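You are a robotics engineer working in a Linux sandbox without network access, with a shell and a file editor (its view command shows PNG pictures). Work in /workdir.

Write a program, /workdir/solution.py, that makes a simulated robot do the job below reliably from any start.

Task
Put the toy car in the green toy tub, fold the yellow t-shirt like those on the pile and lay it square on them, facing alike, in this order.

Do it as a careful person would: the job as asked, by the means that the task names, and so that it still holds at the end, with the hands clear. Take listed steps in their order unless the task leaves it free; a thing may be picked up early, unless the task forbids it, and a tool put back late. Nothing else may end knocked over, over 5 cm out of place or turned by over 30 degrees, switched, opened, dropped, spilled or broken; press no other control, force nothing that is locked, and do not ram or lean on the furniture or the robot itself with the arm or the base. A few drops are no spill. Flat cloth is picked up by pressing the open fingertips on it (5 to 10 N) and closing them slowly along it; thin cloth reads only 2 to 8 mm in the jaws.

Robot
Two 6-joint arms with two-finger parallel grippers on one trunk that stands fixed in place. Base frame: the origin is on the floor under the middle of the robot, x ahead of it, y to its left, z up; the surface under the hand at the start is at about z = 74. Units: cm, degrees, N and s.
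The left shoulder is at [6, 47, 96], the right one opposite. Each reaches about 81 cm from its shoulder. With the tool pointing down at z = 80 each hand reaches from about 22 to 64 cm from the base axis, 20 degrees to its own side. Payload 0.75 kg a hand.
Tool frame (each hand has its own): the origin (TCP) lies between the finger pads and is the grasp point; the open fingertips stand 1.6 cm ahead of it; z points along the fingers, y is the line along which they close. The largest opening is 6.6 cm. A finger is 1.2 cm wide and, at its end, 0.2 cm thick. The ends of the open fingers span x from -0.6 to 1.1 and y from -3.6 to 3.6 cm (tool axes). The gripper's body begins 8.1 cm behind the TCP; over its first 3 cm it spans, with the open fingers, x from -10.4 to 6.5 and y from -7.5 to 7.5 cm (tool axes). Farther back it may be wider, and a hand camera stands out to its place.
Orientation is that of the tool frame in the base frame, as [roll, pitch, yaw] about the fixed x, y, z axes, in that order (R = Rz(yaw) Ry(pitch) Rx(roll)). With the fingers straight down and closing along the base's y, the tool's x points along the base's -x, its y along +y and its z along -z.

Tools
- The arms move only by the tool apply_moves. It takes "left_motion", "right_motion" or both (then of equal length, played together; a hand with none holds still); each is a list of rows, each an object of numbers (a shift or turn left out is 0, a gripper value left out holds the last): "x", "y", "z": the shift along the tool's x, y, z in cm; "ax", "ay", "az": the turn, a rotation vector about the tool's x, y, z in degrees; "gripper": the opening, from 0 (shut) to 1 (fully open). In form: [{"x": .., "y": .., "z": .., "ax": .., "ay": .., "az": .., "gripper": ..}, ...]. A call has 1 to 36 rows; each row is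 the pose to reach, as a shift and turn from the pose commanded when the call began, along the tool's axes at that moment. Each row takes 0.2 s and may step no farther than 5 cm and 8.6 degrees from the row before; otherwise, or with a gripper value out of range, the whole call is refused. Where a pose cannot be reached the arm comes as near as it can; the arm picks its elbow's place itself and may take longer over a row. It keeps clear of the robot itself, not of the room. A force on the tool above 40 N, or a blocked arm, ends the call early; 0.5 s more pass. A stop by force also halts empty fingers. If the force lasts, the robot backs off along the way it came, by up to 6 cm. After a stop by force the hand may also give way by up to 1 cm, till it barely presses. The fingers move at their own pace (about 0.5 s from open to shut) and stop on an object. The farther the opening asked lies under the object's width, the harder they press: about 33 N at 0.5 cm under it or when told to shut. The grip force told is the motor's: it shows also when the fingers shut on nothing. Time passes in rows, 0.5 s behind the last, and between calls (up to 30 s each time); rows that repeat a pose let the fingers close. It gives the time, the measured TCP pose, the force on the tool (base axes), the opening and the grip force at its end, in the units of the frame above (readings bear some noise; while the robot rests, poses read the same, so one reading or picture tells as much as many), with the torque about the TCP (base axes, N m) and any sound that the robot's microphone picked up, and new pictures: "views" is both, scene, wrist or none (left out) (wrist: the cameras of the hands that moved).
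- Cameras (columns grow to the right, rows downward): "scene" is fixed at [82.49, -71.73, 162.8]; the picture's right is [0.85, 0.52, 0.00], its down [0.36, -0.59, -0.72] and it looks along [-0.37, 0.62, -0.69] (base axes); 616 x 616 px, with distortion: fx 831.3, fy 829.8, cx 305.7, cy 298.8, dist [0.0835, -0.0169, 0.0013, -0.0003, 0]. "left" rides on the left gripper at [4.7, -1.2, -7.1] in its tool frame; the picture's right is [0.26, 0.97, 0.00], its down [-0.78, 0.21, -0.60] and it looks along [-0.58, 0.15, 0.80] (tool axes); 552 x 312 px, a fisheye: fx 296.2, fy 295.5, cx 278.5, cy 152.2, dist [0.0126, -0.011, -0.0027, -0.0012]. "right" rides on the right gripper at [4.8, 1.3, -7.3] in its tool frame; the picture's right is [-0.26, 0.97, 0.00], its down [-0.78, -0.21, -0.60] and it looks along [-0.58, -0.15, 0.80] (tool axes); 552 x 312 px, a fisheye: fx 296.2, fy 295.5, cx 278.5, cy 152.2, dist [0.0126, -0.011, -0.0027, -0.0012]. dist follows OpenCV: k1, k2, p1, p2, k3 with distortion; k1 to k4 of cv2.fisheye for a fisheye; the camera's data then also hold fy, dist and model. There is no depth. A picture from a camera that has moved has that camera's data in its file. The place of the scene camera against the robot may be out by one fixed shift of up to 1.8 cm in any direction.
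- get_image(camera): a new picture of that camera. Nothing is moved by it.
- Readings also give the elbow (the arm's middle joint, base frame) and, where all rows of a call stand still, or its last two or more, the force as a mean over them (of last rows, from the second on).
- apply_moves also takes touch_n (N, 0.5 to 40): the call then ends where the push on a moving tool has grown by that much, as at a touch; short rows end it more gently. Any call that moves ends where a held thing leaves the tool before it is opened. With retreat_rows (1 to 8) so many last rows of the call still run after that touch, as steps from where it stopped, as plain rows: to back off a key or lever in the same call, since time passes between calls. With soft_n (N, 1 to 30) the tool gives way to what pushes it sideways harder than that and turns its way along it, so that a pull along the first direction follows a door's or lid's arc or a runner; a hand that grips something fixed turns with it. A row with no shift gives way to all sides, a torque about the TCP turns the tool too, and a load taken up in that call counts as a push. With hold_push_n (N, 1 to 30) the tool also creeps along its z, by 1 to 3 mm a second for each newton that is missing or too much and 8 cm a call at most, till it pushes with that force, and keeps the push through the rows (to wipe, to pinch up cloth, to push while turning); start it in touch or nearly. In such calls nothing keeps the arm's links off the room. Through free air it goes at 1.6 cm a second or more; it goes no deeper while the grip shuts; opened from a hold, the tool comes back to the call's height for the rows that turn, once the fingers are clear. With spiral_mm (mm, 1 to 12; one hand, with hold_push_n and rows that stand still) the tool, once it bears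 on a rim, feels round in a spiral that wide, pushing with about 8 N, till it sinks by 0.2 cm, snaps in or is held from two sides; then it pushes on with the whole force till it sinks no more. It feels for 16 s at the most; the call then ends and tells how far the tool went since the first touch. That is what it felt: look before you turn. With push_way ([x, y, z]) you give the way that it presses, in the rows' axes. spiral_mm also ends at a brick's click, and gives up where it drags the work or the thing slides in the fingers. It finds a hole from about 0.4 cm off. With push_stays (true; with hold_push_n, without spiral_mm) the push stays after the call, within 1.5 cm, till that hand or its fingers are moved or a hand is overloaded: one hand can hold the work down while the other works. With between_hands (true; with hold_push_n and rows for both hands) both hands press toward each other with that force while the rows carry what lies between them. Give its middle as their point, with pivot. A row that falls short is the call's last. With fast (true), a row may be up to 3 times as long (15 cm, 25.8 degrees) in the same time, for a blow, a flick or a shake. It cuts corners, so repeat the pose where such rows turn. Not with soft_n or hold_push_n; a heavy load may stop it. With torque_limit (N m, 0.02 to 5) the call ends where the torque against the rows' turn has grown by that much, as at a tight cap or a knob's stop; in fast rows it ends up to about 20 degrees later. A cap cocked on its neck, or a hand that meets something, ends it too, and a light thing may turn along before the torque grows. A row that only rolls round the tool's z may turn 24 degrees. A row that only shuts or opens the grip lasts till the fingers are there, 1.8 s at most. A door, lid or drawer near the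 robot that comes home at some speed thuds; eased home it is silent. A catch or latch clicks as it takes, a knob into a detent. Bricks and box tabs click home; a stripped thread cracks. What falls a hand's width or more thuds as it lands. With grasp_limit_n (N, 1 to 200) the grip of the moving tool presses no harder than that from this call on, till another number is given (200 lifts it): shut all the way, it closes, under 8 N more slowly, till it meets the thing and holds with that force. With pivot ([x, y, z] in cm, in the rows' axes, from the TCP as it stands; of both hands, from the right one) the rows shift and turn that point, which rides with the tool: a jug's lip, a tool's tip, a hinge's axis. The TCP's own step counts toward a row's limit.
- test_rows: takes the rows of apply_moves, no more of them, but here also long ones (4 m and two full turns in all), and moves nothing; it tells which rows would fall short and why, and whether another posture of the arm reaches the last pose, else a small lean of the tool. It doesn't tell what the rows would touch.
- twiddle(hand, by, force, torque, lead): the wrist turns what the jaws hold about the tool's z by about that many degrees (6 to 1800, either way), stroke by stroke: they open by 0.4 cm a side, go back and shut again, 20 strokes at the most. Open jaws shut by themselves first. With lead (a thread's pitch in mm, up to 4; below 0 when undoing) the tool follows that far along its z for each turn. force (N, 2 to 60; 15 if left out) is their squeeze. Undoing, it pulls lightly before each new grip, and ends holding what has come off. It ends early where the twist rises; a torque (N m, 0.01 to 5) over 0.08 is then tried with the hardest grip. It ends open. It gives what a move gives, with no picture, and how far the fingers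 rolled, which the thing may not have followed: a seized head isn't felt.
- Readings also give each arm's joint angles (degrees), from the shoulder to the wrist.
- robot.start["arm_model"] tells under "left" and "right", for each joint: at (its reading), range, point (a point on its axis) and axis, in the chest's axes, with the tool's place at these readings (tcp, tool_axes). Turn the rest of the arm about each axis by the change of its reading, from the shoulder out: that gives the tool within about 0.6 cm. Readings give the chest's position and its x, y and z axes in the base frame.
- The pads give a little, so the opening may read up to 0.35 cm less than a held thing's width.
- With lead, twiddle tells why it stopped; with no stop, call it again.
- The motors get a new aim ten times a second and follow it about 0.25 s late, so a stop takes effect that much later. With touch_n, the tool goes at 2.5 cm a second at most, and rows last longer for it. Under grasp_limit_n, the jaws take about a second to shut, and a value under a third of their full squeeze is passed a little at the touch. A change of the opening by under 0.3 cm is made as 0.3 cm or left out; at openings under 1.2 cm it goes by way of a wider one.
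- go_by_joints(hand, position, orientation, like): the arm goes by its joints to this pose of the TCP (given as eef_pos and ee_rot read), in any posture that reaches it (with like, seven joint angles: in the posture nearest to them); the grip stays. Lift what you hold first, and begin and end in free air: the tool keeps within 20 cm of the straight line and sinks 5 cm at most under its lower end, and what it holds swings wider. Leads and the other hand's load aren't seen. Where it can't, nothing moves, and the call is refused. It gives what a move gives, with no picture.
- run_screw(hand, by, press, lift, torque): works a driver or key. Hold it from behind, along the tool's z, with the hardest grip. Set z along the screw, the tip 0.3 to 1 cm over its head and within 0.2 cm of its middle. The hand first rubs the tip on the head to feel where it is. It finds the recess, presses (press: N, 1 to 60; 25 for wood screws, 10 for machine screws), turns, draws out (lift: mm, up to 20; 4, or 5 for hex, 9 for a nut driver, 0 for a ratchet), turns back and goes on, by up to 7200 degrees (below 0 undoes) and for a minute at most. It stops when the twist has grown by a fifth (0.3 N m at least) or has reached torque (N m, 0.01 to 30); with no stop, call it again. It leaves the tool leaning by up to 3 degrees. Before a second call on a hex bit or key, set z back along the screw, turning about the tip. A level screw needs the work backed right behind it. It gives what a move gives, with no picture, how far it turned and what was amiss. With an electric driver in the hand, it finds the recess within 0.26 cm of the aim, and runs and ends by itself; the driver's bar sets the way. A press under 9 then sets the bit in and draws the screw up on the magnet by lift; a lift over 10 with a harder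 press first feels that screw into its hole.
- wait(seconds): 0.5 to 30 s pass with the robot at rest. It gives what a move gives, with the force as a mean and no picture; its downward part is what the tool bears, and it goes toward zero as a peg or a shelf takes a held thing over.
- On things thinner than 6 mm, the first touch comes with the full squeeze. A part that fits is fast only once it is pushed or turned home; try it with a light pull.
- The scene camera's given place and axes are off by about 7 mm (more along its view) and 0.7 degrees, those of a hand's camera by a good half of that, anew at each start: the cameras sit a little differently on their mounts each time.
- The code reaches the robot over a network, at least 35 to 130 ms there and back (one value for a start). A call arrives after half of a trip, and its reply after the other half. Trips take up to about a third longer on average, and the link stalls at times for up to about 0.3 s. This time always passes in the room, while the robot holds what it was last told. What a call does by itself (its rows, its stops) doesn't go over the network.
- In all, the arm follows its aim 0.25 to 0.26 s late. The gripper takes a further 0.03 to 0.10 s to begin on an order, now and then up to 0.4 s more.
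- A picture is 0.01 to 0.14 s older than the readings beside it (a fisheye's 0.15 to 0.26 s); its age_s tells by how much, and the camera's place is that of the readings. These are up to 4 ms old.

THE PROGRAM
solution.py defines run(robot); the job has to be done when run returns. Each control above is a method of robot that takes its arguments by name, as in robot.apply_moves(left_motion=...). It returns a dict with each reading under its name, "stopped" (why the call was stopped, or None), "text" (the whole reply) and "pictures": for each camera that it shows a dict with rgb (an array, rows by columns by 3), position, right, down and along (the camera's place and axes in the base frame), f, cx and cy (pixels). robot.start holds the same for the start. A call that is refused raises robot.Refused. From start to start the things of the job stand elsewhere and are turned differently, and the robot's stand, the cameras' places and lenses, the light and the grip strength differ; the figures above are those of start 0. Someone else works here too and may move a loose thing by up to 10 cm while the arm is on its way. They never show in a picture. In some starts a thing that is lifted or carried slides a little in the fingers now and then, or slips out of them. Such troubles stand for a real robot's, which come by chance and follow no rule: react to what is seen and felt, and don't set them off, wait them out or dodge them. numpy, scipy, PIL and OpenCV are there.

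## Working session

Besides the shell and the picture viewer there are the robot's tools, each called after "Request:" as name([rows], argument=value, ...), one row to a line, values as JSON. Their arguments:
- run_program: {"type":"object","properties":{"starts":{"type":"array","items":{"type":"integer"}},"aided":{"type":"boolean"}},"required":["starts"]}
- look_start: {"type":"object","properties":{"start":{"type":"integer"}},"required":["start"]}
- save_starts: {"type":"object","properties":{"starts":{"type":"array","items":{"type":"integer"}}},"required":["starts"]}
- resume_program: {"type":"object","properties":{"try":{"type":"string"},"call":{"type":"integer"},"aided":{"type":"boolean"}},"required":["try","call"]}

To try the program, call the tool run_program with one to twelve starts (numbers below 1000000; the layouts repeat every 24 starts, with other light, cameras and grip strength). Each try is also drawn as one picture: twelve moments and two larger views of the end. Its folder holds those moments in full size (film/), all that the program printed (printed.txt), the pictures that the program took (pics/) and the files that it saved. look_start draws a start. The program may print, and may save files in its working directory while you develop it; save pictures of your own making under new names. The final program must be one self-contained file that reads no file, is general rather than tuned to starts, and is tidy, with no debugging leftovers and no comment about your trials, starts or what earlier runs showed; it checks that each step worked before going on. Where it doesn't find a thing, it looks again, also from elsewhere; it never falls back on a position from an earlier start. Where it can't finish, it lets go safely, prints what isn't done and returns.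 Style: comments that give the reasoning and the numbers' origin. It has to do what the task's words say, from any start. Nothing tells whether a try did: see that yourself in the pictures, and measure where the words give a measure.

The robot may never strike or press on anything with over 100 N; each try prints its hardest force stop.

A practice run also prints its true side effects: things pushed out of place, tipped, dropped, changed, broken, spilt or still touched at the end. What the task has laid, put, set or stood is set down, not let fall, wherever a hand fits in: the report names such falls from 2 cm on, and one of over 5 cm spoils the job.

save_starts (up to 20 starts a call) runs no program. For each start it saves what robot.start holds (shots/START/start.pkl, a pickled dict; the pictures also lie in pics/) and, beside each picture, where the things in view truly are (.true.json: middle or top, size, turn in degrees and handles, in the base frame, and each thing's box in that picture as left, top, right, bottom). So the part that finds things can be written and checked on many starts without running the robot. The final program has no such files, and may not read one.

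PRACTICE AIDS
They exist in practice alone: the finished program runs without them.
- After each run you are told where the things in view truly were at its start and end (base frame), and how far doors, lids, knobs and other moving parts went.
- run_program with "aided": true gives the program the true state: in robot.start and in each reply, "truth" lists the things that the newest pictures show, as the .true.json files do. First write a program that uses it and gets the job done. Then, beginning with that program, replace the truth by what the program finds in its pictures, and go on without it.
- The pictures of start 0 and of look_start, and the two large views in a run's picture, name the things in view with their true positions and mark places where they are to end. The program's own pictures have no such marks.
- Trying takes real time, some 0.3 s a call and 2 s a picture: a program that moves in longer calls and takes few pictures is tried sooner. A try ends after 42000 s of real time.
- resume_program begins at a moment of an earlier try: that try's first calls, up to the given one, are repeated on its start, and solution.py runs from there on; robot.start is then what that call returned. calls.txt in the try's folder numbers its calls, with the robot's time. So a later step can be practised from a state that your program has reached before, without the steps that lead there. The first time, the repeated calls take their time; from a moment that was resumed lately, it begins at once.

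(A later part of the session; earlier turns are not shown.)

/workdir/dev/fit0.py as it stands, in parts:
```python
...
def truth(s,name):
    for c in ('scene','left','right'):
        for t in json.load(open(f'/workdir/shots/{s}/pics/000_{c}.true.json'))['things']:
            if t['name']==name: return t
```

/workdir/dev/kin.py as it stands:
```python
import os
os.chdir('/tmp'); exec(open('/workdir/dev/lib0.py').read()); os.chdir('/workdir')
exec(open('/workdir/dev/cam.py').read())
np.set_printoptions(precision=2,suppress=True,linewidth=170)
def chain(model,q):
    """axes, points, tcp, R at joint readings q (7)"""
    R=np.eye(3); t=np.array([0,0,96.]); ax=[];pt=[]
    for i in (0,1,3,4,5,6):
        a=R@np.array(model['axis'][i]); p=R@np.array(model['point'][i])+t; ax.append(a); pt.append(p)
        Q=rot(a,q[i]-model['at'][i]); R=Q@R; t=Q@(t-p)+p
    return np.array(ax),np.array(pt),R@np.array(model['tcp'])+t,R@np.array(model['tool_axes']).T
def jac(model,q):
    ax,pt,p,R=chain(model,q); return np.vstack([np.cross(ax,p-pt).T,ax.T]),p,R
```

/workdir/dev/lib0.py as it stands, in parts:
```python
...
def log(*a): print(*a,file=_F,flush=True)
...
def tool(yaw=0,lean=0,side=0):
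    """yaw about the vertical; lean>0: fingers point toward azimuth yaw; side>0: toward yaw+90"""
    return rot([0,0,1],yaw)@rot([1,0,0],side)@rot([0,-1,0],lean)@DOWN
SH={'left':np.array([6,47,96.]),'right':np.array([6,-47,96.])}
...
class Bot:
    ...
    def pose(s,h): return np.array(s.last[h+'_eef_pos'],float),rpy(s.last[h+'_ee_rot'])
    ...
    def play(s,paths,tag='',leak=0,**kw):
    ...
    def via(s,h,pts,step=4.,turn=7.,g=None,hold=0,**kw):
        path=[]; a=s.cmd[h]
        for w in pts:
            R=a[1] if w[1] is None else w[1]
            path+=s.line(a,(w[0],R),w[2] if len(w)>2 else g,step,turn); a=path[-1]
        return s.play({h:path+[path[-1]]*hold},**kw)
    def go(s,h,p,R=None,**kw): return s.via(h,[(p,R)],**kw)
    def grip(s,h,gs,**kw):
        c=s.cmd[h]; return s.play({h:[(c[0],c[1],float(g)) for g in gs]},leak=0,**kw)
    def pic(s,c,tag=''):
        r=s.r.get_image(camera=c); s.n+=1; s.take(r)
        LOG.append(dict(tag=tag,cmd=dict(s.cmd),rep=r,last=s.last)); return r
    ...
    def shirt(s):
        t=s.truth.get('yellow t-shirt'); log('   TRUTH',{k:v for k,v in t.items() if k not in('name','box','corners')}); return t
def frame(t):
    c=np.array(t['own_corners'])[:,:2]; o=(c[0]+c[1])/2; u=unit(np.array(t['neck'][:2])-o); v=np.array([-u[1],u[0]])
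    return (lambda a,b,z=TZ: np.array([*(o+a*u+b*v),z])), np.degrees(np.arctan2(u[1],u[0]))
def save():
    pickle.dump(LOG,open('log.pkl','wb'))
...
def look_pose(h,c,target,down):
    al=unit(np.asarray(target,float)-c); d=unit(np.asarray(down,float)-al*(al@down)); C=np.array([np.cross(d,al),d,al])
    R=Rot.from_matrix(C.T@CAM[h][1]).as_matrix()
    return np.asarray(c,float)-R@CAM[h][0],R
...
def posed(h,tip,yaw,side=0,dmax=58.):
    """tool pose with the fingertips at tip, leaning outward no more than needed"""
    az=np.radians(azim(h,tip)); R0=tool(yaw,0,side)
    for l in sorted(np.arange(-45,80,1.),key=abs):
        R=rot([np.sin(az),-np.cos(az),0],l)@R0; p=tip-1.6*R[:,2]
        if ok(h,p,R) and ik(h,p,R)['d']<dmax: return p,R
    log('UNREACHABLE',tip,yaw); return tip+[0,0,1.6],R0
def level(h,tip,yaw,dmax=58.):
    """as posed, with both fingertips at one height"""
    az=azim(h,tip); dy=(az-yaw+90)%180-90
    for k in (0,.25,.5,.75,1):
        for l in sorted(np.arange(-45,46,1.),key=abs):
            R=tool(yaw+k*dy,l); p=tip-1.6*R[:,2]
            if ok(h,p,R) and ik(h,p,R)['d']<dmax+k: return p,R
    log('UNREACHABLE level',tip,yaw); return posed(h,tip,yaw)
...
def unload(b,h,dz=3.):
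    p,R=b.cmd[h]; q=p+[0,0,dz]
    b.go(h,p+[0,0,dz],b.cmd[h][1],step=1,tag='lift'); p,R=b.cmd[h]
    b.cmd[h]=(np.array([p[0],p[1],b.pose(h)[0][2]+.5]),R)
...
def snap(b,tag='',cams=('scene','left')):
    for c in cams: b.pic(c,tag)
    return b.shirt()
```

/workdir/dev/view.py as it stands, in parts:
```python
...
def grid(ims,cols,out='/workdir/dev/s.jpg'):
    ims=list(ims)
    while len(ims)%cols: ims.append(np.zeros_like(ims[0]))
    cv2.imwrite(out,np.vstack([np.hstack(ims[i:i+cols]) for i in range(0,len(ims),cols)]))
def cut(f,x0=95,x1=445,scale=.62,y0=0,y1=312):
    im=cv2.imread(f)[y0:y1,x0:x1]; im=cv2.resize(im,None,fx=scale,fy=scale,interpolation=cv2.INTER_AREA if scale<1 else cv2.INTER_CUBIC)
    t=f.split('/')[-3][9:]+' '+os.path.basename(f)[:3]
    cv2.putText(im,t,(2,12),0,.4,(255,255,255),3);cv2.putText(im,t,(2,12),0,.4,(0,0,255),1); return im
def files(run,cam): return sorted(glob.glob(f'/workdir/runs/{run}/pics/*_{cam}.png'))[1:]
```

```bash
cd /workdir; for s in 3 11 16; do echo == $s; cut -c1-200 runs/008_start$s/log.txt | grep -v TRUTH | head -40; done
```

```text
== 3
1 obs l t 6.4 cmd [ 42.3  -5.8 108. ] err [0.  0.4 0.1] F [-7.2, 13.5, -4.2] op 6.61 0.1  
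2  r t 8.4 cmd [ 38. -55. 100.] err [ 0.2  0.1 -0. ] F [-0.5, 0.3, 0.1] op 6.61 0.1  
3 above r t 11.2 cmd [ 61.6 -46.6  76.5] err [0.1 0.  0.2] F [-3.7, -1.1, 2.7] op 2.0 0.0  
4 pinch r t 14.6 cmd [ 61.9 -45.7  76.5] err [ 0.3 -0.6 -0.7] F [-14.3, -3.3, 9.2] op 0.0 21.0  
5 lift r t 15.8 cmd [ 61.9 -45.7  78. ] err [-0.3 -0.1 -1.6] F [16.0, -0.4, -5.7] op 0.0 21.1  
6 arc r t 21.2 cmd [ 60.7 -16.8  77.2] err [ 0.3 -0.1  1.4] F [0.2, -1.8, 3.2] op 0.0 20.8  
9 open r t 22.6 cmd [ 60.1 -15.7  77.2] err [ 0.  -0.3  0.9] F [-14.5, -13.4, 3.3] op 2.96 0.1  
10 up r t 24.0 cmd [ 60.7 -13.3  85.4] err [-0.3 -0.3 -1. ] F [-0.2, 0.0, -5.7] op 2.96 0.0  
11 away r t 27.2 cmd [ 33. -50. 100.] err [ 0.3 -0.1  0.9] F [7.6, -0.5, 1.4] op 2.96 0.0  
14 above r t 31.3 cmd [ 48.7 -30.4  76.8] err [ 0.3 -0.   1.4] F [-1.8, -1.2, 2.9] op 6.58 0.1  
15 drag r t 35.4 cmd [ 49.6 -37.6  76.8] err [ 0.8  1.5 -0.9] F [7.4, 4.6, 8.5] op 6.58 0.0  
16 lift r t 37.0 cmd [ 49.6 -37.6  80.1] err [-0.1  0.5 -1. ] F [6.1, 1.2, -5.3] op 6.58 0.1  
17 away r t 40.4 cmd [ 33. -50. 100.] err [ 0.   0.2 -0.1] F [4.6, 0.8, -1.4] op 6.58 0.1  
20 above r t 44.6 cmd [59.2 -5.3 76.3] err [ 0.1 -0.3  0.3] F [-14.5, -12.5, 5.1] op 1.97 0.2  
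21 pinch r t 48.0 cmd [59.6 -5.9 76.3] err [0.2 1.  0.2] F [-2.6, -0.1, 10.5] op 0.0 25.5  
22 lift r t 49.2 cmd [59.6 -5.9 78.7] err [-0.4  0.5 -2.2] F [16.7, 14.6, -4.4] op 0.0 25.9  
23 arc r t 51.0 cmd [ 63.7 -34.6  77.3] err [-3.6 25.2  3.5] F [1.6, 1.0, -1.2] op 0.0 25.5 stopped in row 4 (right hand): the held thing left the tool; the commanded pose is now the 
26 open r t 52.4 cmd [ 60.8 -10.7  80.8] err [-0.1  0.3  0. ] F [3.8, 3.5, -0.8] op 2.99 0.0  
27 up r t 55.5 cmd [ 64.4 -38.2  85.5] err [-0.1 -0.1 -0.2] F [-12.0, -0.6, -1.4] op 2.99 0.0  
28 away r t 58.0 cmd [ 33. -50. 100.] err [0.1 0.2 0. ] F [7.2, 0.4, 2.3] op 2.99 0.2  
31 above r t 62.3 cmd [ 28.2 -30.   76.5] err [ 0.5 -0.   0.3] F [-1.4, -1.9, 3.6] op 2.0 0.1  
32 pinch r t 65.7 cmd [ 28.7 -29.9  76.5] err [ 0.3  0.3 -0.8] F [-7.1, -3.3, 13.9] op 0.0 0.0  
33 lift r t 66.9 cmd [ 28.7 -29.9  77.9] err [0. 0. 0.] F [-0.9, 0.3, -5.8] op 0.0 0.0  
34 pull r t 68.5 cmd [ 23.3 -30.3  81.6] err [ 0.7  0.2 -0.3] F [6.8, 3.4, -4.2] op 0.0 0.1  
37 arc r t 72.5 cmd [ 45.5 -29.   93.2] err [-0.2 -0.1  0.1] F [-11.2, -4.1, -1.2] op 0.0 0.1  
40 arc r t 76.5 cmd [ 66.4 -28.   78.5] err [-0.2  0.6  0.1] F [-16.3, -3.4, 2.7] op 0.0 0.0  
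  !! not ok open [1, 2] {'d': np.float64(59.12037736813557), 'q': array([ 15.13480439,  75.99495425,  36.44918331,   7.50145254,
        62.548588  , -82.97294534])}
43 open r t 77.9 cmd [ 67.9 -27.9  78.5] err [-0.1  0.2  0.1] F [-21.8, -6.3, 2.6] op 3.02 0.1  
44 up r t 79.3 cmd [ 70.1 -27.7  86.4] err [-0.1 -0.3 -2. ] F [-0.5, -1.5, -4.9] op 3.02 0.0  
45 away r t 82.7 cmd [ 33. -50. 100.] err [ 0.6  0.5 -0.6] F [7.1, -0.3, 2.0] op 3.02 0.0  
48 above r t 86.9 cmd [ 28.5 -29.8  78.1] err [0.9 0.2 0.4] F [2.3, 1.5, 3.2] op 3.02 0.0  
49 pinch r t 91.1 cmd [ 29.2 -29.9  78.1] err [ 0.4  0.3 -2.4] F [-4.2, -1.7, 10.7] op 0.0 1.3  
50 lift r t 92.5 cmd [ 29.2 -29.9  77.9] err [0.2 0.1 0.2] F [1.5, 2.5, -6.0] op 0.0 0.0  
51 hang r t 96.5 cmd [ 43.5 -28.7 103.7] err [-0.4 -0.  -0.1] F [-10.1, -4.4, -4.5] op 0.0 0.0  
54 turn r t 103.9 cmd [ 58.6 -61.6 104.8] err [ 0.   0.2 -0.6] F [1.3, 0.6, 2.2] op 0.0 0.0  
57 lay r t 107.5 cmd [ 47.3 -65.5  96.3] err [ 0.4  0.3 -1.4] F [11.2, -4.8, 0.4] op 0.0 0.0  
60 lay r t 111.3 cmd [ 34.4 -69.6  82.3] err [ 0.7  0.4 -0.4] F [1.4, -1.4, 3.4] op 0.0 0.1  
63 open r t 112.7 cmd [ 32.6 -70.2  82.3] err [ 0.5  0.7 -1.3] F [6.9, -5.6, -4.0] op 4.0 0.1  
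64 up r t 114.1 cmd [ 31.4 -70.6  91.8] err [-0.1  0.5 -1.8] F [-0.1, -0.4, -5.1] op 4.0 0.0  
== 11
1 obs l t 6.4 cmd [ 42.1  -6.4 108.4] err [ 0.1  0.5 -0. ] F [-6.0, 12.4, -3.5] op 6.6 0.1  
2  r t 8.4 cmd [ 38. -55. 100.] err [-0.3  0.3 -0.2] F [-7.9, 2.9, -1.8] op 6.6 0.1  
3 above r t 11.2 cmd [ 60.6 -52.6  76.5] err [-0.2  0.2 -0.1] F [-14.0, -0.1, 3.3] op 3.0 0.0  
4 pinch r t 15.4 cmd [ 61.5 -51.4  76.5] err [ 0.3 -0.5 -0.7] F [-14.0, -0.1, 10.1] op 0.33 32.7  
5 lift r t 16.6 cmd [ 61.5 -51.4  78. ] err [-0.4 -0.  -1.6] F [11.5, -3.2, -4.7] op 0.33 33.3  
6 arc r t 22.0 cmd [ 60.8 -23.7  77.1] err [ 0.1 -0.2  1. ] F [-12.0, -9.1, 3.1] op 0.33 32.9  
9 open r t 23.4 cmd [ 59.9 -22.6  77.1] err [ 0.3 -0.1  1.1] F [-4.9, -4.1, 2.4] op 4.03 0.0  
10 up r t 25.2 cmd [ 60.8 -20.2  85.4] err [-0.3  0.1 -0.5] F [0.9, 0.2, -4.7] op 4.03 0.1  
11 away r t 28.0 cmd [ 33. -50. 100.] err [0.2 0.2 0.9] F [6.8, 0.3, 1.0] op 4.03 0.0  
14 above r t 32.0 cmd [ 48.6 -37.6  76.8] err [0.2 0.  1.4] F [-1.8, -1.1, 2.7] op 6.6 0.0  
15 drag r t 36.0 cmd [ 49.4 -44.8  76.8] err [ 0.3  2.  -1. ] F [0.3, 7.0, 6.5] op 6.59 0.1  
16 lift r t 37.5 cmd [ 49.4 -44.8  80. ] err [-0.4  0.4 -0.8] F [1.0, 1.2, -6.1] op 6.6 0.1  
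17 away r t 41.0 cmd [ 33. -50. 100.] err [0.2 0.2 0.3] F [6.8, -0.9, 0.7] op 6.6 0.0  
20 above r t 45.1 cmd [55.7 -6.7 76.4] err [ 0.2 -0.2  0.6] F [-4.3, -4.1, 3.3] op 3.0 0.0  
21 pinch r t 49.3 cmd [56.4 -7.7 76.4] err [ 0.   1.3 -0.4] F [0.2, 2.4, 8.5] op 0.0 4.2  
22 lift r t 50.5 cmd [56.4 -7.7 78.2] err [-0.4  0.2 -2.1] F [15.1, 14.0, -5.0] op 0.0 3.3  
23 arc r t 55.9 cmd [ 62.5 -34.6  77.1] err [0.2 0.6 1.4] F [2.3, 0.9, 4.1] op 0.0 3.9  
26 open r t 57.3 cmd [ 61.8 -35.9  77.1] err [0.  0.8 0.5] F [10.2, 1.6, -3.2] op 3.94 0.1  
27 up r t 58.9 cmd [ 63.5 -38.1  85.5] err [-0.3  0.  -0.6] F [-1.3, -0.9, -3.8] op 3.96 0.0  
28 away r t 61.3 cmd [ 33. -50. 100.] err [0.3 0.4 0.8] F [6.6, 0.9, 2.1] op 3.96 0.1  
31 above r t 65.5 cmd [ 31.  -31.9  76.5] err [0.6 0.2 1.4] F [1.2, 0.2, 4.0] op 2.96 0.0  
32 pinch r t 69.6 cmd [ 32.  -32.   76.5] err [ 0.1  0.5 -0.6] F [-6.9, -0.6, 9.0] op 0.23 29.0  
33 lift r t 70.8 cmd [ 32.  -32.   78.1] err [-0.2  0.2 -0. ] F [1.2, 1.6, -6.3] op 0.22 28.0  
34 pull r t 72.4 cmd [ 26.6 -32.2  81.6] err [ 0.5  0.1 -0.2] F [6.1, 2.5, -4.9] op 0.22 27.8  
37 arc r t 75.6 cmd [ 43.1 -31.2  89.7] err [-0.3  0.2 -0. ] F [-9.4, -2.5, -1.1] op 0.21 27.3  
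40 arc r t 78.8 cmd [ 58.9 -30.3  78.6] err [0.  0.6 0.2] F [1.8, 1.5, 3.9] op 0.21 27.3  
  !! not ok open [1, 2] {'d': np.float64(59.67065109110656), 'q': array([ 15.08359461,  77.89824219,  31.1346775 ,   5.64874594,
        88.76132483, -79.80492314])}
43 open r t 80.2 cmd [ 60.9 -30.2  78.6] err [-0.1  0.5 -0.2] F [-19.1, -5.2, 2.7] op 3.99 0.1  
44 up r t 81.6 cmd [ 62.5 -30.1  86.6] err [-0.2 -0.2 -2. ] F [6.0, 0.9, -4.1] op 3.99 0.0  
45 away r t 85.0 cmd [ 33. -50. 100.] err [ 0.3  0.4 -0.4] F [6.9, -0.3, 1.2] op 3.99 0.0  
48 above r t 89.1 cmd [ 48.3 -26.3  78.1] err [ 0.2 -0.1  0.2] F [-2.5, -2.4, 2.8] op 2.99 0.0  
49 pinch r t 93.3 cmd [ 49.6 -26.1  78.1] err [ 0.2  0.5 -1.9] F [-10.4, -3.1, 10.5] op 0.31 20.2  
50 lift r t 94.5 cmd [ 49.6 -26.1  78.4] err [-0.3  0.2 -1. ] F [5.3, 3.8, -6.0] op 0.3 20.2  
51 hang r t 98.5 cmd [ 63.1 -25.  104. ] err [-0.1  0.4 -1.6] F [4.1, 3.0, -2.8] op 0.29 19.8  
54 turn r t 105.7 cmd [ 61.2 -66.4 104.7] err [-0.1  0.4 -0.4] F [-12.8, 4.8, -5.4] op 0.23 33.5  
57 lay r t 109.1 cmd [ 50.8 -72.2  96.3] err [ 0.3  0.4 -1. ] F [13.9, -8.3, 0.6] op 0.23 32.7  
60 lay r t 112.7 cmd [ 38.8 -78.3  82.3] err [0.7 0.8 0.3] F [2.0, 0.3, 3.0] op 0.23 32.8  
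63 open r t 114.0 cmd [ 37.  -79.2  82.3] err [ 0.4  0.7 -0.2] F [3.3, -3.1, -0.5] op 4.0 0.0  
64 up r t 115.4 cmd [ 35.9 -79.8  91.8] err [-0.1  0.5 -1.3] F [-0.3, -1.7, -6.1] op 4.0 0.1  
== 16
1 obs l t 6.4 cmd [ 42.3  -6.3 108.3] err [ 0.1  0.4 -0.2] F [-6.9, 13.8, -4.9] op 6.59 0.0  
2  r t 8.1 cmd [ 38. -55. 100.] err [ 0.2  0.3 -0.1] F [-9.2, 2.4, -3.1] op 6.59 0.1  
3 above r t 10.9 cmd [ 61.6 -51.6  76.5] err [0.3 0.  0.3] F [0.1, 0.1, 4.0] op 2.0 0.1  
4 pinch r t 14.3 cmd [ 61.7 -50.8  76.5] err [ 0.4 -0.7 -0.8] F [-13.3, -0.6, 10.2] op 0.0 24.0  
5 lift r t 15.7 cmd [ 61.7 -50.8  77.9] err [-0.6 -0.2 -1.9] F [1.0, 0.0, -6.2] op 0.0 24.2  
6 arc r t 21.1 cmd [ 61.3 -22.5  77.6] err [ 0.3 -0.2  1.6] F [3.3, 2.2, 1.4] op 0.0 23.8  
9 open r t 22.4 cmd [ 60.4 -21.3  77.6] err [ 0.2 -0.3  0.9] F [10.9, 4.3, -0.4] op 2.97 0.1  
10 up r t 23.6 cmd [ 61.1 -18.5  85.6] err [-0.2 -0.6 -0.9] F [-0.2, 0.5, -5.7] op 2.97 0.1  
11 away r t 26.7 cmd [ 33. -50. 100.] err [ 0.4 -0.2  1.2] F [7.4, -0.8, 1.9] op 2.97 0.0  
14 above r t 30.6 cmd [ 48.7 -35.5  76.8] err [ 0.3 -0.2  1.7] F [-1.7, -0.7, 3.5] op 6.57 0.1  
15 drag r t 34.5 cmd [ 49.5 -42.6  76.8] err [ 0.9  1.  -1. ] F [0.7, 2.6, 7.6] op 6.57 0.1  
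16 lift r t 36.1 cmd [ 49.5 -42.6  80. ] err [-0.3  0.3 -0.9] F [1.5, 1.0, -5.4] op 6.57 0.2  
17 away r t 39.5 cmd [ 33. -50. 100.] err [0.4 0.2 0.2] F [6.1, 1.1, 0.8] op 6.57 0.1  
20 above r t 43.4 cmd [57.7 -8.6 76.4] err [ 0.  -0.3  0.1] F [-14.6, -10.6, 4.4] op 2.04 0.0  
21 pinch r t 46.8 cmd [58.3 -9.2 76.4] err [ 0.3  0.9 -0.3] F [1.6, 1.8, 10.4] op 0.13 32.1  
22 lift r t 48.0 cmd [58.3 -9.2 78.3] err [-0.3  0.  -2.1] F [8.5, 6.0, -3.1] op 0.11 31.2  
23 arc r t 53.6 cmd [ 63.7 -37.   77.6] err [-0.2  0.4  1. ] F [-17.3, -3.7, 1.4] op 0.08 30.7  
26 open r t 54.9 cmd [ 63.  -38.4  77.6] err [-0.4  0.3 -0.3] F [20.2, 3.7, -5.2] op 2.98 0.0  
27 up r t 56.2 cmd [ 64.3 -41.   85.6] err [-0.5  0.4 -0.8] F [-1.1, 0.5, -3.9] op 2.98 0.1  
28 away r t 58.5 cmd [ 33. -50. 100.] err [0.2 0.3 1. ] F [6.0, 0.7, 2.4] op 2.98 0.1  
31 above r t 62.6 cmd [ 32.1 -34.   76.5] err [0.6 0.1 1.6] F [1.7, 1.0, 3.9] op 1.97 0.1  
32 pinch r t 66.0 cmd [ 32.5 -34.   76.5] err [ 0.1  0.3 -0.8] F [-5.7, -2.3, 8.1] op 0.0 1.5  
33 lift r t 67.2 cmd [ 32.5 -34.   77.9] err [-0.3  0.1  0.1] F [-0.8, 1.8, -5.7] op 0.0 0.0  
34 pull r t 68.7 cmd [ 27.1 -34.6  81.6] err [ 0.5  0.1 -0.2] F [6.7, 1.9, -5.4] op 0.0 0.0  
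37 arc r t 72.4 cmd [ 47.4 -32.1  92. ] err [-0.4  0.1 -0.2] F [-11.0, -3.3, -1.1] op 0.0 0.1  
40 arc r t 76.1 cmd [ 66.4 -30.   78.5] err [-0.5  0.4 -0.2] F [-17.2, -4.0, 2.6] op 0.0 0.0  
  !! not ok open [1, 2] {'d': np.float64(59.29429437121455), 'q': array([ 14.22799671,  76.47087619,  34.89699411,   4.5723775 ,
        65.73780941, -85.27244734])}
43 open r t 77.5 cmd [ 67.8 -29.8  78.5] err [-0.4  0.5 -0.3] F [-21.6, -5.4, 2.6] op 3.0 0.1  
44 up r t 78.9 cmd [ 70.  -29.6  86.4] err [-0.6 -0.1 -2.3] F [-0.6, -0.8, -6.1] op 3.0 0.0  
45 away r t 82.5 cmd [ 33. -50. 100.] err [ 0.   0.3 -0.2] F [7.6, -1.6, 1.7] op 3.0 0.1  
48 above r t 86.6 cmd [ 33.  -33.7  78.1] err [0.5 0.1 0.3] F [1.5, 0.1, 3.5] op 3.0 0.1  
49 pinch r t 90.8 cmd [ 33.9 -33.6  78.1] err [-0.1  0.2 -2.4] F [-7.8, -1.3, 9.7] op 0.22 6.3  
50 lift r t 92.0 cmd [ 33.9 -33.6  77.9] err [-0.4 -0.  -0.1] F [-2.0, 0.4, -6.0] op 0.21 5.8  
51 hang r t 96.0 cmd [ 47.8 -31.7 103.7] err [-0.4  0.1 -0.2] F [-11.5, -4.3, -5.5] op 0.21 5.4  
54 turn r t 103.5 cmd [ 56.1 -65.5 104.8] err [-0.2  0.2 -0.5] F [-15.6, 5.8, -6.5] op 0.21 5.7  
57 lay r t 107.0 cmd [ 44.1 -64.5  96.3] err [ 0.2  0.3 -0.8] F [10.3, -5.0, 0.4] op 0.21 5.3  
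60 lay r t 110.8 cmd [ 30.7 -63.4  82.3] err [0.5 0.4 0.2] F [2.7, -0.5, 3.9] op 0.22 5.7  
63 open r t 112.1 cmd [ 28.7 -63.2  82.3] err [ 0.3  0.5 -0.4] F [6.4, -3.0, -3.3] op 3.98 0.0  
64 up r t 113.5 cmd [ 27.5 -63.1  91.8] err [-0.3  0.6 -0.9] F [-1.0, 0.8, -4.7] op 3.98 0.1  
```

View /workdir/start0/pics/000_scene.png

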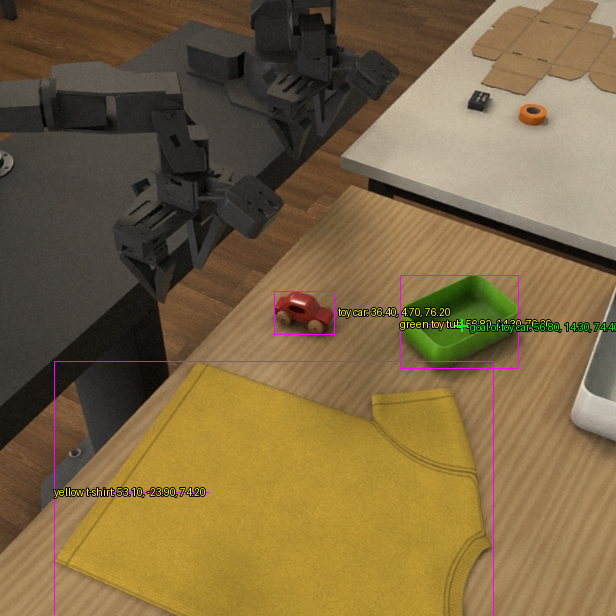

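```bash
cd /workdir; cat > /tmp/v.py <<'E'
exec(open('/workdir/dev/view.py').read())
ims=[]
for s in (3,11,16,2,8,13):
    fs=files(f'008_start{s}','right'); print(s,[os.path.basename(f)[:3] for f in fs])
    for f in fs[1:5]: ims.append(cut(f,150,400,1.0,60,260))
grid(ims,4)
E
python3 /tmp/v.py
```

```text
3 ['003', '005', '027', '040', '059', '079', '080']
11 ['003', '005', '026', '040', '059', '078', '079']
16 ['003', '005', '026', '039', '058', '077', '078']
2 ['003', '005', '027', '041', '060', '080', '081']
8 ['003', '006', '027', '041', '060', '080', '081']
13 ['003', '005', '026', '040', '059', '078', '079']
```

View /workdir/dev/s.jpg

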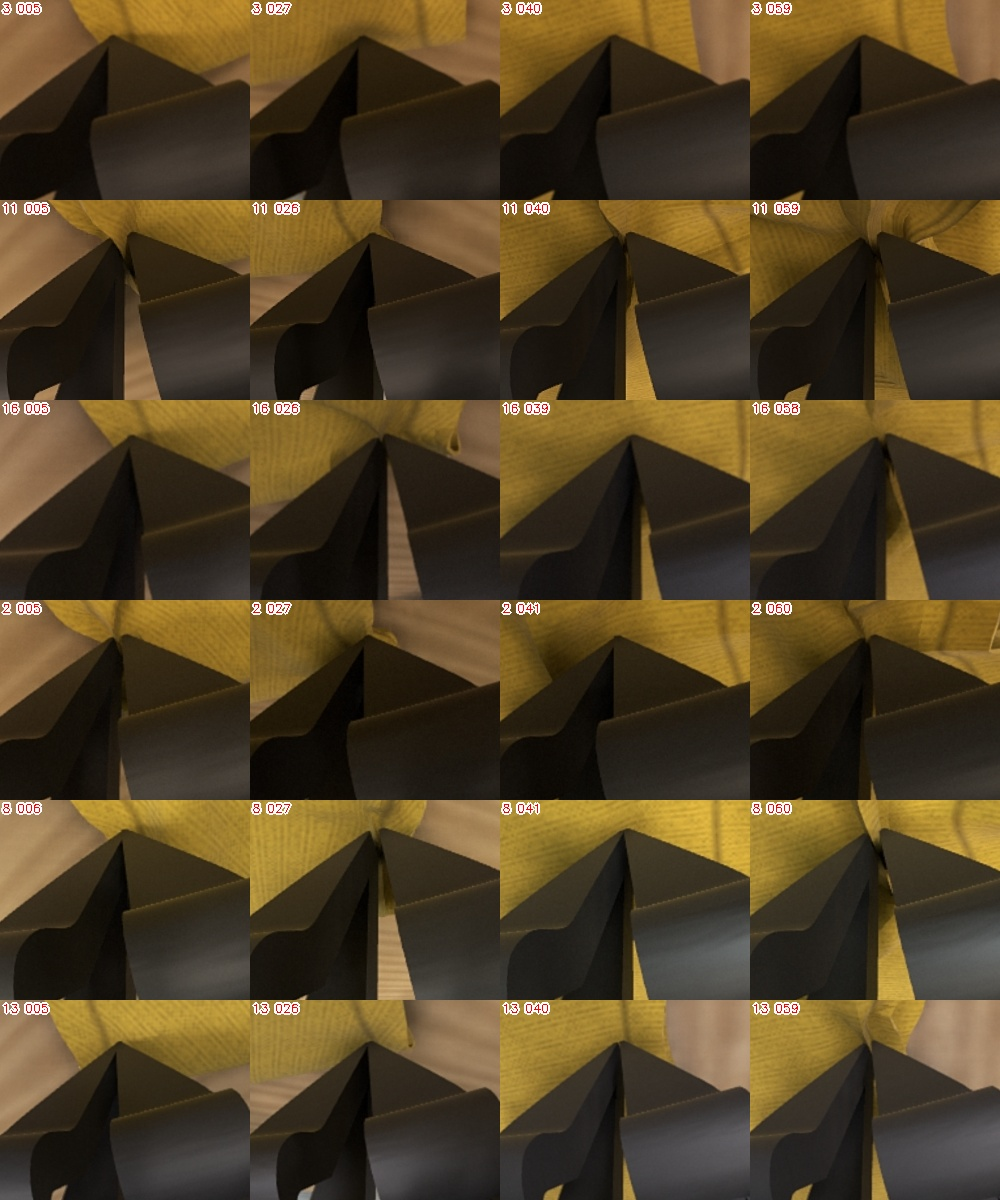

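```bash
cd /workdir
cat > /tmp/g.py <<'E'
import os; os.chdir('/tmp')
exec(open('/workdir/dev/lib0.py').read()); exec(open('/workdir/dev/cam.py').read()); exec(open('/workdir/dev/fit0.py').read())
for s in range(24):
    t=truth(s,'yellow t-shirt'); p=truth(s,'folded blue t-shirt'); tub=truth(s,'green toy tub')
    if t is None: print(s,'none'); continue
    S,yaw=frame(t); d=lambda h,q:round(np.linalg.norm((q-SH[h])[:2]))
    o=S(0,0);u=S(1,0)-o;v=S(0,1)-o
    ab=lambda q:(round((np.array(q)-o)@u),round((np.array(q)-o)@v))
    print(s,'hem',o[:2].round(0),round(yaw),'| Lcuff L',d('left',S(31,21)),'R',d('right',S(31,21)),'dest R',d('right',S(31,-4)),'Lhem L',d('left',S(2,14)),'R',d('right',S(2,14)),'Rhem',d('right',S(2,-14)),'Rcuff',d('right',S(31,-21)),'collar',d('right',S(42,0)),'| pile',p and (ab(p['centre']),round(p['yaw']+90),d('right',np.array(p['centre']))),'tub',ab(tub['centre']))
E
python3 /tmp/g.py; ls runs/005_start22/pics runs/005_start22/film | head -70 | tr '\n' ' '
```

```text
0 hem [ 30. -27.] 7 | Lcuff L 72 R 69 dest R 59 Lhem L 64 R 42 Rhem 29 Rcuff 58 collar 71 | pile None tub (31, 38)
1 hem [ 34. -21.] 7 | Lcuff L 71 R 76 dest R 65 Lhem L 61 R 49 Rhem 34 Rcuff 62 collar 76 | pile None tub (35, 36)
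2 hem [ 26. -28.] 9 | Lcuff L 69 R 65 dest R 55 Lhem L 64 R 39 Rhem 25 Rcuff 54 collar 67 | pile None tub (27, 39)
3 hem [ 25. -27.] 7 | Lcuff L 68 R 65 dest R 54 Lhem L 63 R 40 Rhem 24 Rcuff 53 collar 66 | pile ((15, -42), 18, 43) tub (22, 33)
4 hem [ 30. -22.] 7 | Lcuff L 69 R 72 dest R 61 Lhem L 60 R 46 Rhem 30 Rcuff 58 collar 72 | pile None tub (22, 33)
5 hem [ 35. -22.] 7 | Lcuff L 72 R 76 dest R 65 Lhem L 62 R 49 Rhem 35 Rcuff 63 collar 77 | pile None tub (34, 42)
6 hem [ 36. -31.] 7 | Lcuff L 79 R 71 dest R 63 Lhem L 71 R 43 Rhem 34 Rcuff 63 collar 75 | pile None tub (17, 27)
7 hem [ 35. -22.] 7 | Lcuff L 72 R 76 dest R 65 Lhem L 62 R 49 Rhem 35 Rcuff 63 collar 77 | pile None tub (20, 40)
8 hem [ 25. -27.] 7 | Lcuff L 68 R 65 dest R 54 Lhem L 63 R 39 Rhem 24 Rcuff 53 collar 66 | pile None tub (28, 37)
9 hem [ 27. -27.] 6 | Lcuff L 70 R 66 dest R 56 Lhem L 64 R 40 Rhem 25 Rcuff 54 collar 67 | pile None tub (34, 40)
10 hem [ 37. -27.] 6 | Lcuff L 78 R 74 dest R 65 Lhem L 68 R 46 Rhem 35 Rcuff 64 collar 77 | pile None tub (21, 38)
11 hem [ 24. -33.] 6 | Lcuff L 73 R 61 dest R 51 Lhem L 68 R 34 Rhem 22 Rcuff 51 collar 63 | pile None tub (35, 38)
12 hem [ 25. -17.] 7 | Lcuff L 61 R 72 dest R 59 Lhem L 53 R 48 Rhem 28 Rcuff 54 collar 70 | pile ((11, -36), -21, 34) tub (30, 42)
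13 hem [ 25. -27.] 7 | Lcuff L 68 R 65 dest R 54 Lhem L 63 R 39 Rhem 24 Rcuff 53 collar 66 | pile None tub (29, 35)
14 hem [ 35. -27.] 7 | Lcuff L 76 R 73 dest R 63 Lhem L 66 R 45 Rhem 33 Rcuff 62 collar 75 | pile None tub (16, 36)
15 hem [ 30. -22.] 7 | Lcuff L 69 R 72 dest R 61 Lhem L 60 R 46 Rhem 30 Rcuff 58 collar 72 | pile None tub (21, 35)
16 hem [ 25. -32.] 7 | Lcuff L 72 R 62 dest R 53 Lhem L 67 R 35 Rhem 23 Rcuff 52 collar 64 | pile ((12, -34), -5, 39) tub (36, 38)
17 hem [ 33. -28.] 11 | Lcuff L 72 R 70 dest R 62 Lhem L 67 R 42 Rhem 32 Rcuff 61 collar 73 | pile None tub (23, 35)
18 hem [ 30. -22.] 7 | Lcuff L 69 R 72 dest R 61 Lhem L 60 R 46 Rhem 30 Rcuff 58 collar 72 | pile None tub (36, 41)
19 hem [ 32. -25.] 6 | Lcuff L 72 R 71 dest R 61 Lhem L 64 R 44 Rhem 30 Rcuff 59 collar 72 | pile None tub (29, 36)
20 hem [ 35. -22.] 7 | Lcuff L 72 R 76 dest R 65 Lhem L 62 R 49 Rhem 35 Rcuff 63 collar 77 | pile None tub (29, 43)
21 hem [ 25. -17.] 7 | Lcuff L 61 R 72 dest R 59 Lhem L 53 R 48 Rhem 28 Rcuff 54 collar 70 | pile None tub (29, 41)
22 hem [ 30. -27.] 7 | Lcuff L 72 R 69 dest R 59 Lhem L 64 R 42 Rhem 29 Rcuff 58 collar 71 | pile ((14, -45), 13, 49) tub (32, 35)
23 hem [ 25. -28.] 10 | Lcuff L 67 R 64 dest R 54 Lhem L 63 R 38 Rhem 24 Rcuff 53 collar 66 | pile None tub (31, 38)
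runs/005_start22/film: 00_0s.png 01_6s.png 02_13s.png 03_16s.png 04_18s.png 05_21s.png 06_36s.png 07_39s.png 08_41s.png 09_45s.png 10_48s.png 11_48s.png  runs/005_start22/pics: 000_left.json 000_left.png 000_right.json 000_right.png 000_scene.json 000_scene.png 005_right.json 005_right.png 005_scene.json 005_scene.png 006_right.json 006_right.png 006_scene.json 006_scene.png 007_right.json 007_right.png 007_scene.json 007_scene.png 009_right.json 009_right.png 009_scene.json 009_scene.png 010_right.json 010_right.png 010_scene.json 010_scene.png 013_right.json 013_right.png 013_scene.json 013_scene.png 014_right.json 014_right.png 014_scene.json 014_scene.png 015_right.json 015_right.png 015_scene.json 015_scene.png 017_right.json 017_right.png 017_scene.json 017_scene.png 018_right.json 018_right.png 018_scene.json 018_scene.png 
```

```bash
cd /workdir; cat > dev/e6.py <<'E'
H='right'
def pinch3(b,h,mid,yaw,w,F,slow,z=TZ+.4):
    tip=np.array([mid[0],mid[1],z]); p,R=level(h,tip,yaw); g=w/6.6
    b.via(h,[posed(h,tip+[0,0,4],yaw),(p+[0,0,.3],R)],g=g,tag='above',hold=1)
    c=b.cmd[h]; e=p-b.pose(h)[0]; e[2]=0
    way=[float(v) for v in c[1].T@[0,0,-1]]
    b.play({h:[(c[0]+e,c[1],g)]*10},hold_push_n=F,push_way=way,tag='press'); f0=b.last[h+'_force'][2]; z0=b.pose(h)[0][2]
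    ws=[x for x in np.arange(w-.5,.4,-.5) for _ in range(slow)]+[0]*3
    c=b.cmd[h]
    b.play({h:[(c[0],c[1],float(x/6.6)) for x in ws]},hold_push_n=F,push_way=way,tag='pinch')
    return p,R,f0,z0
def run(robot):
    b=Bot(robot); t=b.shirt()
    rng=np.random.default_rng(int(abs(robot.start['pictures']['scene']['rgb'].sum()))%100000)
    try:
        b.via('left',[([36,12,108],tool(-80,30)),look_pose('left',[41,-1,115],frame(t)[0](21,-5),[-1,0,0])],tag='obs')
        spots=[((0,-11),(1,0)),((17,-16.6),(0,1)),((0,11),(1,0)),((17,16.6),(0,-1)),((0,0),(1,0)),((8,-16.6),(0,1)),((8,16.6),(0,-1)),((31.5,-24.6),(.53,.85))]
        ws=rng.permutation([2.5,2.5,3,3,4,4,5,3.5]); 
        for (e,n),w in zip(spots,ws):
            F=float(rng.choice([5,7,10])); slow=int(rng.choice([1,2])); rel=int(rng.choice([0,1]))
            S,yaw=frame(t); m=np.array(e)+np.array(n)*(w/2+1.); y=yaw+(np.degrees(np.arctan2(n[1],n[0]))+90+89)%180-89
            p,R,f0,z0=pinch3(b,H,S(*m),y,w,F,slow); o1=(b.last['right_opening'],b.last['right_grasp_force'])
            c=b.cmd[H]; b.go(H,c[0]+[0,0,4.5],c[1],g=0.,step=1.5,tag='lift',views='wrist'); o2=(b.last['right_opening'],b.last['right_grasp_force'])
            dz=b.pose(H)[0][2]-z0
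            log('RES',e,w,F,slow,rel,'f0',f0,'z0',z0,o1,o2,round(dz,1))
            c=b.cmd[H]; q=c[0]-[0,0,dz+.3]
            b.go(H,q,c[1],step=1.5,tag='down'); way=[float(v) for v in c[1].T@[0,0,-1]]
            gs=[float(x/6.6) for x in np.arange(1,w+1.1,1.)]
            if rel: b.grip(H,[0.]*4+gs+gs[-1:],hold_push_n=2,push_way=way,tag='open')
            else: b.grip(H,gs+gs[-1:],tag='open')
            unload(b,H,5); b.pic('scene'); t=b.shirt()
        b.go(H,[33,-50,100],tool(0),tag='away'); snap(b)
    finally: save()
E
cat dev/lib0.py dev/e6.py > solution.py
```

```text
(no output)
```

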